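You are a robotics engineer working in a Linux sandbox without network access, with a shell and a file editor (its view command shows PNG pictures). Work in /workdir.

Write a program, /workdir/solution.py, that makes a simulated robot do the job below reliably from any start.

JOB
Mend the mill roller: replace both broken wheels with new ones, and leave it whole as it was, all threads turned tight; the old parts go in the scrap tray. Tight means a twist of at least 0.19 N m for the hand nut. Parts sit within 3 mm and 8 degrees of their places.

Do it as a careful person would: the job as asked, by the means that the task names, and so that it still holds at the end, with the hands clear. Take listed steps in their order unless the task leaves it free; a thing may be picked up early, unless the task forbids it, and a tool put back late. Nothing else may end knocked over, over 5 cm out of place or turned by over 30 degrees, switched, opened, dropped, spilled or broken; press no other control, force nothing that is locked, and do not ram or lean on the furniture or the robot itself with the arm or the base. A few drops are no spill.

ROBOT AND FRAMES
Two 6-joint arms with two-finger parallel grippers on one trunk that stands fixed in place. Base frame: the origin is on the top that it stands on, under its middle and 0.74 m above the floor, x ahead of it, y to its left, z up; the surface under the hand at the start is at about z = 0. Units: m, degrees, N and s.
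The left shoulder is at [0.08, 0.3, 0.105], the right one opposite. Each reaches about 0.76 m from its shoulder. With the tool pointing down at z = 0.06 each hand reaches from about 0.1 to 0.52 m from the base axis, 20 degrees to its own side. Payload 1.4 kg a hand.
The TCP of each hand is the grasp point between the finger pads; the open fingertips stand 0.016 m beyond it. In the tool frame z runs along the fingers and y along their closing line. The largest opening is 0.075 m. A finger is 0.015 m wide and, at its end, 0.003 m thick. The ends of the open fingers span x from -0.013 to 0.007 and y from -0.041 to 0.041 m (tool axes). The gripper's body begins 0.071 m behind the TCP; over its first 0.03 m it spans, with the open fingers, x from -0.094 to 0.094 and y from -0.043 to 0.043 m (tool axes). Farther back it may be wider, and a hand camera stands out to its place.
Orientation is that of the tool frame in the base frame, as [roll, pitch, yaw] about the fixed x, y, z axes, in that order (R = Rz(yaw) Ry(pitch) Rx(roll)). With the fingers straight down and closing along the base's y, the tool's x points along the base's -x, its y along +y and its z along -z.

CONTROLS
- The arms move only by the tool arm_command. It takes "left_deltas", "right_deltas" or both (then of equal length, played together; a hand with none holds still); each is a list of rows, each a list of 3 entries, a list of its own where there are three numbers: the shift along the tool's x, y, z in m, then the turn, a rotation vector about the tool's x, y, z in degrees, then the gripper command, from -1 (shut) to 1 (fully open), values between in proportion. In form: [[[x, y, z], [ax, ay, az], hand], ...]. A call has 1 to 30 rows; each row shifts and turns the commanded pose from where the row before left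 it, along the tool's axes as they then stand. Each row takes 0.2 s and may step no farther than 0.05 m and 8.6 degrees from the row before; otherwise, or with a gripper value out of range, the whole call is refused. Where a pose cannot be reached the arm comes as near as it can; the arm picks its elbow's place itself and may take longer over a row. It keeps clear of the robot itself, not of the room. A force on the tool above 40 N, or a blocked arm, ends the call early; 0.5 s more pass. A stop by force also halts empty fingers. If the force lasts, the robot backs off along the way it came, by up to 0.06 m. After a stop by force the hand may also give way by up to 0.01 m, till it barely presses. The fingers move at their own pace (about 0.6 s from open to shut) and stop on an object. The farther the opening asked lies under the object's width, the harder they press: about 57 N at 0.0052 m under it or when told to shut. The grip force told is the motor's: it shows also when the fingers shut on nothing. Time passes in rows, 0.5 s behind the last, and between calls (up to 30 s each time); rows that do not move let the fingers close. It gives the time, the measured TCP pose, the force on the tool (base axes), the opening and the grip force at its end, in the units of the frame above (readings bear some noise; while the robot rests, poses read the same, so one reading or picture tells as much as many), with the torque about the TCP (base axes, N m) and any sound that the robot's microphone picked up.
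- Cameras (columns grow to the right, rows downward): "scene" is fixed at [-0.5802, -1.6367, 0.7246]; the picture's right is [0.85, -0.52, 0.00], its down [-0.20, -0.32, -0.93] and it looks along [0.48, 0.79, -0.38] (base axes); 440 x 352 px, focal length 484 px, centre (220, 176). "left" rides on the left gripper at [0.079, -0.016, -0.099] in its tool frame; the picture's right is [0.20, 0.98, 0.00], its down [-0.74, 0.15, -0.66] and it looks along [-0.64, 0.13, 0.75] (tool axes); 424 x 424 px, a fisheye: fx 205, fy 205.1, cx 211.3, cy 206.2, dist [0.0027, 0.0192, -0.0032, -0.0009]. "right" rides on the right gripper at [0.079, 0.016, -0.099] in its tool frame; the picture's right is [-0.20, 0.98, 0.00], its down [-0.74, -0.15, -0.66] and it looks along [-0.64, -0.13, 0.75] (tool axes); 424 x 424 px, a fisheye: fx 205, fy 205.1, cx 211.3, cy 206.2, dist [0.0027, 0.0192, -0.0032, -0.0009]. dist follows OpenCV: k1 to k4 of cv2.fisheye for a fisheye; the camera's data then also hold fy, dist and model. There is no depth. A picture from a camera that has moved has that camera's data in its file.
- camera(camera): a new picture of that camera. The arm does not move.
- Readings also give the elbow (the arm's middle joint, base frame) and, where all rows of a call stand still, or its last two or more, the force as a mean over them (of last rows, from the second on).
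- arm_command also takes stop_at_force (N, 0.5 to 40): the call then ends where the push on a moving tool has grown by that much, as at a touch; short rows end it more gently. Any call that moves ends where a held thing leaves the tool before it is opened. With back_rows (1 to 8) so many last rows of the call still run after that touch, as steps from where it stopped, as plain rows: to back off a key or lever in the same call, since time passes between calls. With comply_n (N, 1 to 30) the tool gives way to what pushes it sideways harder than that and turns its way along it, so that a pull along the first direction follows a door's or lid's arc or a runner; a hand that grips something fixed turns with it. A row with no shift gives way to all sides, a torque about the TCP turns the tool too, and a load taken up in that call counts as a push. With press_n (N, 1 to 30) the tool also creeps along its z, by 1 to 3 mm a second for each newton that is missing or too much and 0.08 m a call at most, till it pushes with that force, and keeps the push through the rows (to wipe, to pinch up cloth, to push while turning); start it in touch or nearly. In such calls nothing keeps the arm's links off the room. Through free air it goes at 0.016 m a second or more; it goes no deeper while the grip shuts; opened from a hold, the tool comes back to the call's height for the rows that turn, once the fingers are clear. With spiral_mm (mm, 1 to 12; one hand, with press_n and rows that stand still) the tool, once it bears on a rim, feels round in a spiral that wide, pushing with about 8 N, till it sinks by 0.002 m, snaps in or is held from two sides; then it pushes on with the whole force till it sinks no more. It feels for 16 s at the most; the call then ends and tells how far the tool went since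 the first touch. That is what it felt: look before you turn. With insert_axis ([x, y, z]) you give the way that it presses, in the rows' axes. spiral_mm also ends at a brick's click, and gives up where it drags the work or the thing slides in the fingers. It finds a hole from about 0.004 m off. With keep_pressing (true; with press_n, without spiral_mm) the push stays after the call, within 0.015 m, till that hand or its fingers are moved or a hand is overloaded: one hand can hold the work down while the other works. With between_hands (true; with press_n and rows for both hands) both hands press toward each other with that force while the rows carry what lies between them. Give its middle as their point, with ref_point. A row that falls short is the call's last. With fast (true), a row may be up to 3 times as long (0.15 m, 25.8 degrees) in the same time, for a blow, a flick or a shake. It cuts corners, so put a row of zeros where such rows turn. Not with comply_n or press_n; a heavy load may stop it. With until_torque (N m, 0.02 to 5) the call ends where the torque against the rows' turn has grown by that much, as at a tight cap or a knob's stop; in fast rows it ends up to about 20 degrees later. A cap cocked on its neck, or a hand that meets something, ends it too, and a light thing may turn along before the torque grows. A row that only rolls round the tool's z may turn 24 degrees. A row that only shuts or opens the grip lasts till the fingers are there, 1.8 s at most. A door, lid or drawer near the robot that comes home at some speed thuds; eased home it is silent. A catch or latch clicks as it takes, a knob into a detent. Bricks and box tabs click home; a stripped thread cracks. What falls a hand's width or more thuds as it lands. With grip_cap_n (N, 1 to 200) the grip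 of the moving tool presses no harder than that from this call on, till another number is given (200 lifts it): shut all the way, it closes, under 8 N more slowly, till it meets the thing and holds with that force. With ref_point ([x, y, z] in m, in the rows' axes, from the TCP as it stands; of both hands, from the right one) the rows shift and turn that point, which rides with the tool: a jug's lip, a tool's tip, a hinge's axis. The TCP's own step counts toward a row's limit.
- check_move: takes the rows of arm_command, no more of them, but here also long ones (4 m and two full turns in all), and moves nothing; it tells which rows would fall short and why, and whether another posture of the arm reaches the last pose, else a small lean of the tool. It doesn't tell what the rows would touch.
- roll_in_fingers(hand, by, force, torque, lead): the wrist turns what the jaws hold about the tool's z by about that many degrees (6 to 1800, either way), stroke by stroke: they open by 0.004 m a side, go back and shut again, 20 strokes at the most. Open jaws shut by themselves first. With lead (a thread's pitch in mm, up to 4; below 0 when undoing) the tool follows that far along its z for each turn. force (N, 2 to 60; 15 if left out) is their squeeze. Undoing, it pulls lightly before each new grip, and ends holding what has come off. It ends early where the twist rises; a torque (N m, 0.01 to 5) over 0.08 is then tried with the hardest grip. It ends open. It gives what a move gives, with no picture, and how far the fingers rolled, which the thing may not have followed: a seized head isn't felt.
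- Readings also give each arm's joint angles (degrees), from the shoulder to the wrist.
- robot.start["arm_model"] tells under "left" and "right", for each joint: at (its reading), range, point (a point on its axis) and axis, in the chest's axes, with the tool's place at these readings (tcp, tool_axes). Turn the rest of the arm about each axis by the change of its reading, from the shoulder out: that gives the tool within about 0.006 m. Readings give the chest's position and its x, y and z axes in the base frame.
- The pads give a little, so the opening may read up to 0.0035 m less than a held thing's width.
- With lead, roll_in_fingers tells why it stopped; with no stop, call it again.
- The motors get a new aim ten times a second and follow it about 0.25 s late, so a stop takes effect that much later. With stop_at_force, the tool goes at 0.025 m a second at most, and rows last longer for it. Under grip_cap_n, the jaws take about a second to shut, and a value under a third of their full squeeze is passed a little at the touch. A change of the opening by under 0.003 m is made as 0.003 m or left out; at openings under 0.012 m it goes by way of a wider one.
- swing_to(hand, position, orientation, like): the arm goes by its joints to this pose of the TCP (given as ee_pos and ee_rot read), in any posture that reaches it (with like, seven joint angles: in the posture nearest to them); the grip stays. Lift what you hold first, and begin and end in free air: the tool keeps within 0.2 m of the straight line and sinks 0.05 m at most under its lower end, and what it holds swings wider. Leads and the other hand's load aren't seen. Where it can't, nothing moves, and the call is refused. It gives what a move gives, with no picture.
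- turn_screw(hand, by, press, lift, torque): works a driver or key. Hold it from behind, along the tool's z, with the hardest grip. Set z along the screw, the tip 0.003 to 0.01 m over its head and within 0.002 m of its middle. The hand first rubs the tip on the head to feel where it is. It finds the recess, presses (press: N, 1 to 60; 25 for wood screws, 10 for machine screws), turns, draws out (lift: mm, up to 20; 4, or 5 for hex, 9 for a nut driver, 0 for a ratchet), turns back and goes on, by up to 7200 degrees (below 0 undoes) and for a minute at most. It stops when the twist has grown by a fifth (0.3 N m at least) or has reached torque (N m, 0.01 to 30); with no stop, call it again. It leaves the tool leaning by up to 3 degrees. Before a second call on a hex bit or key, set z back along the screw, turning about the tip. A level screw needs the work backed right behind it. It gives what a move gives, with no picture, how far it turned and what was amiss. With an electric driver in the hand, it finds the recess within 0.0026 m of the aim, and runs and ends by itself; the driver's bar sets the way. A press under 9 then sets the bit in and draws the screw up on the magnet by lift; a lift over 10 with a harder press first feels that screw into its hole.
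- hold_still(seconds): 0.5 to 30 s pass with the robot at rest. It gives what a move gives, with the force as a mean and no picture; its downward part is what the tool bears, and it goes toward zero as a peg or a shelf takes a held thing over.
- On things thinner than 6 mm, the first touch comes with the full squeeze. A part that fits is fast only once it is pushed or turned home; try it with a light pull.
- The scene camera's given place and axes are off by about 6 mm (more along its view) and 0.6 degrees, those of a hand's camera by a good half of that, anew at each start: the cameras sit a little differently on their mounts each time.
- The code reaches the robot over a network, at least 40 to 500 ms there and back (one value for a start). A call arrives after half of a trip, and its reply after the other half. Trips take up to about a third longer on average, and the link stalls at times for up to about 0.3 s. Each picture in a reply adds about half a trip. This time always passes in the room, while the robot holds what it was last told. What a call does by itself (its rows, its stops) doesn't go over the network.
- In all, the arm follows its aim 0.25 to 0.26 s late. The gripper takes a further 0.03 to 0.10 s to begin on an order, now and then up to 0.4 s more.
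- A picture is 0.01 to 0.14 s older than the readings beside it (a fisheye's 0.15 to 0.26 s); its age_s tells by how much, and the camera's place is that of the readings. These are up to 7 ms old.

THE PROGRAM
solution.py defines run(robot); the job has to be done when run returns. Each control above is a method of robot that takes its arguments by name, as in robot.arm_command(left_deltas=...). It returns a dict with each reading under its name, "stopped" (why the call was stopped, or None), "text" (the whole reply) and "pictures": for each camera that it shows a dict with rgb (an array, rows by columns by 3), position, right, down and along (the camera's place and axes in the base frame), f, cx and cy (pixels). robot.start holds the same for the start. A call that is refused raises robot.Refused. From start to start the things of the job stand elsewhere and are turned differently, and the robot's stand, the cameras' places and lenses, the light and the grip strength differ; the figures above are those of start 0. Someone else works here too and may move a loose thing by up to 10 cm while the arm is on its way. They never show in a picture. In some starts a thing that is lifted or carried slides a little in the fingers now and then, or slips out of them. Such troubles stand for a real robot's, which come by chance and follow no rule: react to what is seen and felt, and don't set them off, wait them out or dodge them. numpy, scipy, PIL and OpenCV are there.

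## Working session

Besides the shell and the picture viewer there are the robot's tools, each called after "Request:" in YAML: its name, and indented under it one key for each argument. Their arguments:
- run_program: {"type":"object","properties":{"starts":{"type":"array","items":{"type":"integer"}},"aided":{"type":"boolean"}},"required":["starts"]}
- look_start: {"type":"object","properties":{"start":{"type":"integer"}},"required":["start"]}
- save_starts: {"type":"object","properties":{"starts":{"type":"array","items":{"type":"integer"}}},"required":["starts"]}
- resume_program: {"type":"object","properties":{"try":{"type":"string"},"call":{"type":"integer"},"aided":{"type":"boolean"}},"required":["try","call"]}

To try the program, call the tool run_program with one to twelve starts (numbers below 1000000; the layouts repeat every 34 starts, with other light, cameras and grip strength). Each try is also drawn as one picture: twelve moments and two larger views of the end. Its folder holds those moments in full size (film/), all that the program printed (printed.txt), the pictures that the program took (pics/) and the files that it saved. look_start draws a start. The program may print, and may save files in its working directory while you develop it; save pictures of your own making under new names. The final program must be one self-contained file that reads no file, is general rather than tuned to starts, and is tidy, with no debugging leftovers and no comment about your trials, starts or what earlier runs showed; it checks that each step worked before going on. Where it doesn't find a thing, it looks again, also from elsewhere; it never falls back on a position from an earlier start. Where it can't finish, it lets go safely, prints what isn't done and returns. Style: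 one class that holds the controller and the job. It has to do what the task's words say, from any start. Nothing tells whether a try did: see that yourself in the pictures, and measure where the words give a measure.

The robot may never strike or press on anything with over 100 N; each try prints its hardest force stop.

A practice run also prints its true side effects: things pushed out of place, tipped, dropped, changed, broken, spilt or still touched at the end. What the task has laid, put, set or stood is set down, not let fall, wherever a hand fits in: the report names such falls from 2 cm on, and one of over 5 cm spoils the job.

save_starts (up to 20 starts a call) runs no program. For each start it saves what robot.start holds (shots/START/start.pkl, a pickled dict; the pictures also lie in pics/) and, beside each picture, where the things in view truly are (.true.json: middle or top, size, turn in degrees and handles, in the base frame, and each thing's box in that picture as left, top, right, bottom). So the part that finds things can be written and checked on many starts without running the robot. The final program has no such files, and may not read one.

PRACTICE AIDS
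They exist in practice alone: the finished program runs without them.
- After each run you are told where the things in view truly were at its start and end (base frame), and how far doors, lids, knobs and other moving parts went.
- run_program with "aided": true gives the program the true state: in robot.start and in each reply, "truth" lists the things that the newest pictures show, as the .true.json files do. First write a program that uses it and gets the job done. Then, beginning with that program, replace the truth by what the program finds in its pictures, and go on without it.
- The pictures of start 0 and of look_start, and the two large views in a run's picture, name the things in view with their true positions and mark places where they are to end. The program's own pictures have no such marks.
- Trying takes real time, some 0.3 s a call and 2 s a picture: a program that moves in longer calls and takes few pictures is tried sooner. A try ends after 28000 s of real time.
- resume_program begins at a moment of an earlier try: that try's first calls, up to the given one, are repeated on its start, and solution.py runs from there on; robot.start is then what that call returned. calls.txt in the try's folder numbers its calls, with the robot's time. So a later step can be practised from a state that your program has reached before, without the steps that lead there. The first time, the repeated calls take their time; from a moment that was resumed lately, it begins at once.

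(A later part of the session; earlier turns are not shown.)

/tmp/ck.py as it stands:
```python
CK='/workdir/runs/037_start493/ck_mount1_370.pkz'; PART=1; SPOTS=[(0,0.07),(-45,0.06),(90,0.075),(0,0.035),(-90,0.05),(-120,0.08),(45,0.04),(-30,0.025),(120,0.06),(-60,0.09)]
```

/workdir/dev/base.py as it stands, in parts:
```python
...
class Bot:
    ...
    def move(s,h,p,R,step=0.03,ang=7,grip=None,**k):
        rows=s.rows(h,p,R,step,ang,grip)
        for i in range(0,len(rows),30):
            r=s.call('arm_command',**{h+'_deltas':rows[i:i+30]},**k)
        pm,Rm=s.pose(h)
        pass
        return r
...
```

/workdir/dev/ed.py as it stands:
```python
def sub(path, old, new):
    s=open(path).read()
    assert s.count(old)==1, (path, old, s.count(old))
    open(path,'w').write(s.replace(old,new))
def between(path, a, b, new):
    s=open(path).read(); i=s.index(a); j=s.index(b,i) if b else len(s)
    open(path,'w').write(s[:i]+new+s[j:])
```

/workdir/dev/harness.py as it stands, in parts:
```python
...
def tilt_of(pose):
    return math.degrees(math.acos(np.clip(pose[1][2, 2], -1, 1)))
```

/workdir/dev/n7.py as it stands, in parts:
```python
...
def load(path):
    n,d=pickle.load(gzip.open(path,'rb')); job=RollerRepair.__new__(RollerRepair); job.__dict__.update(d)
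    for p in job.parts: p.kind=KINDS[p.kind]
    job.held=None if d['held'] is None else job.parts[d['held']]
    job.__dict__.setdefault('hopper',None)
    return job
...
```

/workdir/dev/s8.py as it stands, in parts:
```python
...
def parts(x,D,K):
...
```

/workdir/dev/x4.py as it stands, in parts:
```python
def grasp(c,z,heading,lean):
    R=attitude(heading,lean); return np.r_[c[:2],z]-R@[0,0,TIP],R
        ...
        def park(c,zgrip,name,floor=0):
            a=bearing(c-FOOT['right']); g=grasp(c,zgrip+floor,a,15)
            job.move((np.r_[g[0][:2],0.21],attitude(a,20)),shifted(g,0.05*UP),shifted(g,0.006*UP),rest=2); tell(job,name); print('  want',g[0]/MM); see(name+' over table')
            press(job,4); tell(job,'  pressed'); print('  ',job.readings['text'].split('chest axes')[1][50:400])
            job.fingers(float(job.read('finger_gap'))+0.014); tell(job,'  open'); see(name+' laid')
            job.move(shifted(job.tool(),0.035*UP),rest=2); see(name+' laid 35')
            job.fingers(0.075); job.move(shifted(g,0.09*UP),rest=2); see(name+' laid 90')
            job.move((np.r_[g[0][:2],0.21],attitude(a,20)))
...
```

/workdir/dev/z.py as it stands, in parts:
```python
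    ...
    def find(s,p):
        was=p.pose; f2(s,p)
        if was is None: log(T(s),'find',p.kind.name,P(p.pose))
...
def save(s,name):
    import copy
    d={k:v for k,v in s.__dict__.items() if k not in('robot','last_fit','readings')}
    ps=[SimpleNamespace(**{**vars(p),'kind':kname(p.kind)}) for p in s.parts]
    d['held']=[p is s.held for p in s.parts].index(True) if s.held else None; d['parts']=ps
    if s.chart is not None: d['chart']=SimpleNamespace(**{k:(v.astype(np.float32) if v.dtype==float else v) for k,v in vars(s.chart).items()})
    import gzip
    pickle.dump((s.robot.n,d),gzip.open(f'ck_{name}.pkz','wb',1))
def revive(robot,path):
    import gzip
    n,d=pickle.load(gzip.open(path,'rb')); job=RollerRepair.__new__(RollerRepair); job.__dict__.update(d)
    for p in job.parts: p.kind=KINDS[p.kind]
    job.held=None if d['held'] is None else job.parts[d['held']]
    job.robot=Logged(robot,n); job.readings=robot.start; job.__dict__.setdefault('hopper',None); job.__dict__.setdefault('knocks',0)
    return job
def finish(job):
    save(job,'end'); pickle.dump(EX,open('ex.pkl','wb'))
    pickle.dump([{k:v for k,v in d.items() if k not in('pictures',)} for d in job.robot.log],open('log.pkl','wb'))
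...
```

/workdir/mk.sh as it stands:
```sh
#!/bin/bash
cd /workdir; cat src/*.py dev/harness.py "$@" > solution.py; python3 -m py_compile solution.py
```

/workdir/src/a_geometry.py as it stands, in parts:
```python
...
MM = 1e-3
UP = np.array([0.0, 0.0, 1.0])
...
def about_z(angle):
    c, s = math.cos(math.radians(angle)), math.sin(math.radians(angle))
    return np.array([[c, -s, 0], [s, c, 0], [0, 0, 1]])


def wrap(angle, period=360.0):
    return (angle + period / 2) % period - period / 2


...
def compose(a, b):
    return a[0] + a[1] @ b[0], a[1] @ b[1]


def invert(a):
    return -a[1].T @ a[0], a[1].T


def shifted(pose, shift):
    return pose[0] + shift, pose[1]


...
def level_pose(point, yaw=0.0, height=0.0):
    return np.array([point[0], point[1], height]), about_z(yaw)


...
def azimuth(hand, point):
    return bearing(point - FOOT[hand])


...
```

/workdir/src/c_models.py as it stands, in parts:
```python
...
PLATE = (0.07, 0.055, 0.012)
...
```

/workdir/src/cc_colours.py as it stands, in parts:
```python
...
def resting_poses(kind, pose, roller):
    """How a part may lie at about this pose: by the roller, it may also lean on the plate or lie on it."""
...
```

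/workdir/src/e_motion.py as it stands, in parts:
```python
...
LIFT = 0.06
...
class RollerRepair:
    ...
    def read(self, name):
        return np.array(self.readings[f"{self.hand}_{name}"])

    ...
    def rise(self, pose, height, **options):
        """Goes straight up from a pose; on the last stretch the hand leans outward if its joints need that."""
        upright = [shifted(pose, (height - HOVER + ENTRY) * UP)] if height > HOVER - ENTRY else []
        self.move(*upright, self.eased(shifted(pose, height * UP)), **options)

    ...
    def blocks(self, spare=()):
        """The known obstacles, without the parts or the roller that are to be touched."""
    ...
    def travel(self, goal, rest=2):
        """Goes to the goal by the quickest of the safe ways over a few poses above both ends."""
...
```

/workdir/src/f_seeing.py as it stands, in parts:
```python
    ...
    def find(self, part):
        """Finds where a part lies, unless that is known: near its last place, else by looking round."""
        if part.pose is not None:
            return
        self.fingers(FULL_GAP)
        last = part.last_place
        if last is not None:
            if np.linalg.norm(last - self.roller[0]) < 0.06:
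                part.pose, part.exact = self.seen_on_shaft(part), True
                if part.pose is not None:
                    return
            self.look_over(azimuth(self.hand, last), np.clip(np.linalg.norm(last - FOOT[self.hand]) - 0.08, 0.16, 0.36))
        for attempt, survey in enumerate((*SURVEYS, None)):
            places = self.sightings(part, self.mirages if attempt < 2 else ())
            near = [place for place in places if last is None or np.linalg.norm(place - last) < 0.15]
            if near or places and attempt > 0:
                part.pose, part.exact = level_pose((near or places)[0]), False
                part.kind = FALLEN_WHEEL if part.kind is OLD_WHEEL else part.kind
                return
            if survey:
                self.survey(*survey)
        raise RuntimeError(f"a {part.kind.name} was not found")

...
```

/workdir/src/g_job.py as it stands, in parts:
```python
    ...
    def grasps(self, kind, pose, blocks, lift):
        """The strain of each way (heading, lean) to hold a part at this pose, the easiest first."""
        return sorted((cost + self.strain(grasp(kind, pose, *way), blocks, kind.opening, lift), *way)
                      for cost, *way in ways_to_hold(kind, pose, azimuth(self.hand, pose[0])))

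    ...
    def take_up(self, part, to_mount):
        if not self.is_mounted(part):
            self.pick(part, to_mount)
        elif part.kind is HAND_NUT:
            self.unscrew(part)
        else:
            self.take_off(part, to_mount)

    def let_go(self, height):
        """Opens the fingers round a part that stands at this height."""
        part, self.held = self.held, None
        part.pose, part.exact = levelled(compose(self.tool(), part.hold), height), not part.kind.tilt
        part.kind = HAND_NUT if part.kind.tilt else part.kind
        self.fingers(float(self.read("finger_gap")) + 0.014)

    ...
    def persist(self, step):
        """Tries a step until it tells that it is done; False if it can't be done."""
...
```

Request:
resume_program:
  try: "037_start493"
  call: 370

```text
start 493: the program ran to its end; ended at 986 s after 171 calls; force stops 0; side effects: am gear on the floor; am gear was dropped, not set down; picture: runs/041_start493/film.png
truly, at the start (base frame, m): crusher wheel middle [0.194, 0.159, 0.034], turned 45.0 degrees; crusher wheel middle [0.194, 0.159, 0.061], turned 45.0 degrees; crusher wheel middle [0.169, -0.071, 0.009], turned -46.0 degrees; crusher wheel middle [0.277, 0.035, 0.009], turned 134.0 degrees; drive gear middle [0.194, 0.159, 0.141], turned 45.0 degrees; hand nut middle [0.196, 0.158, 0.163], turned 45.0 degrees; broken wheel middle [0.194, 0.159, 0.088], turned 45.0 degrees; broken wheel middle [0.194, 0.159, 0.115], turned 45.0 degrees; scrap top [0.431, 0.346, 0.004], turned 45.0 degrees; scrap tray middle [0.431, 0.346, 0.015], turned 45.0 degrees; leaflet middle [0.247, 0.558, 0.133], turned 29.0 degrees
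truly, at the end (base frame, m): crusher wheel middle [0.194, 0.159, 0.035], turned 45.0 degrees; crusher wheel middle [0.194, 0.159, 0.061], turned 45.0 degrees; crusher wheel middle [0.194, 0.159, 0.088], turned -45.0 degrees; crusher wheel middle [0.194, 0.159, 0.115], turned 135.0 degrees; spacer middle [0.194, 0.159, 0.128], turned 45.0 degrees; hand nut middle [0.332, 0.225, 0.014], turned 3.0 degrees; broken wheel middle [0.41, 0.323, 0.013], turned 109.0 degrees; broken wheel middle [0.46, 0.373, 0.013], turned 116.0 degrees; scrap top [0.431, 0.346, 0.004], turned 45.0 degrees; scrap tray middle [0.431, 0.346, 0.015], turned 45.0 degrees; leaflet middle [0.247, 0.558, 0.133], turned 29.0 degrees
drop 0 0 0.07 call 383
Trying again: the gear slipped out of the fingers
drop 1 -45 0.06 call 428
Trying again: the gear is not where it was
drop 2 90 0.075 call 451
drop 3 0 0.035 call 468
Trying again: the gear is not where it was
Giving up: a gear was not found
FAILED to fetch 3
```

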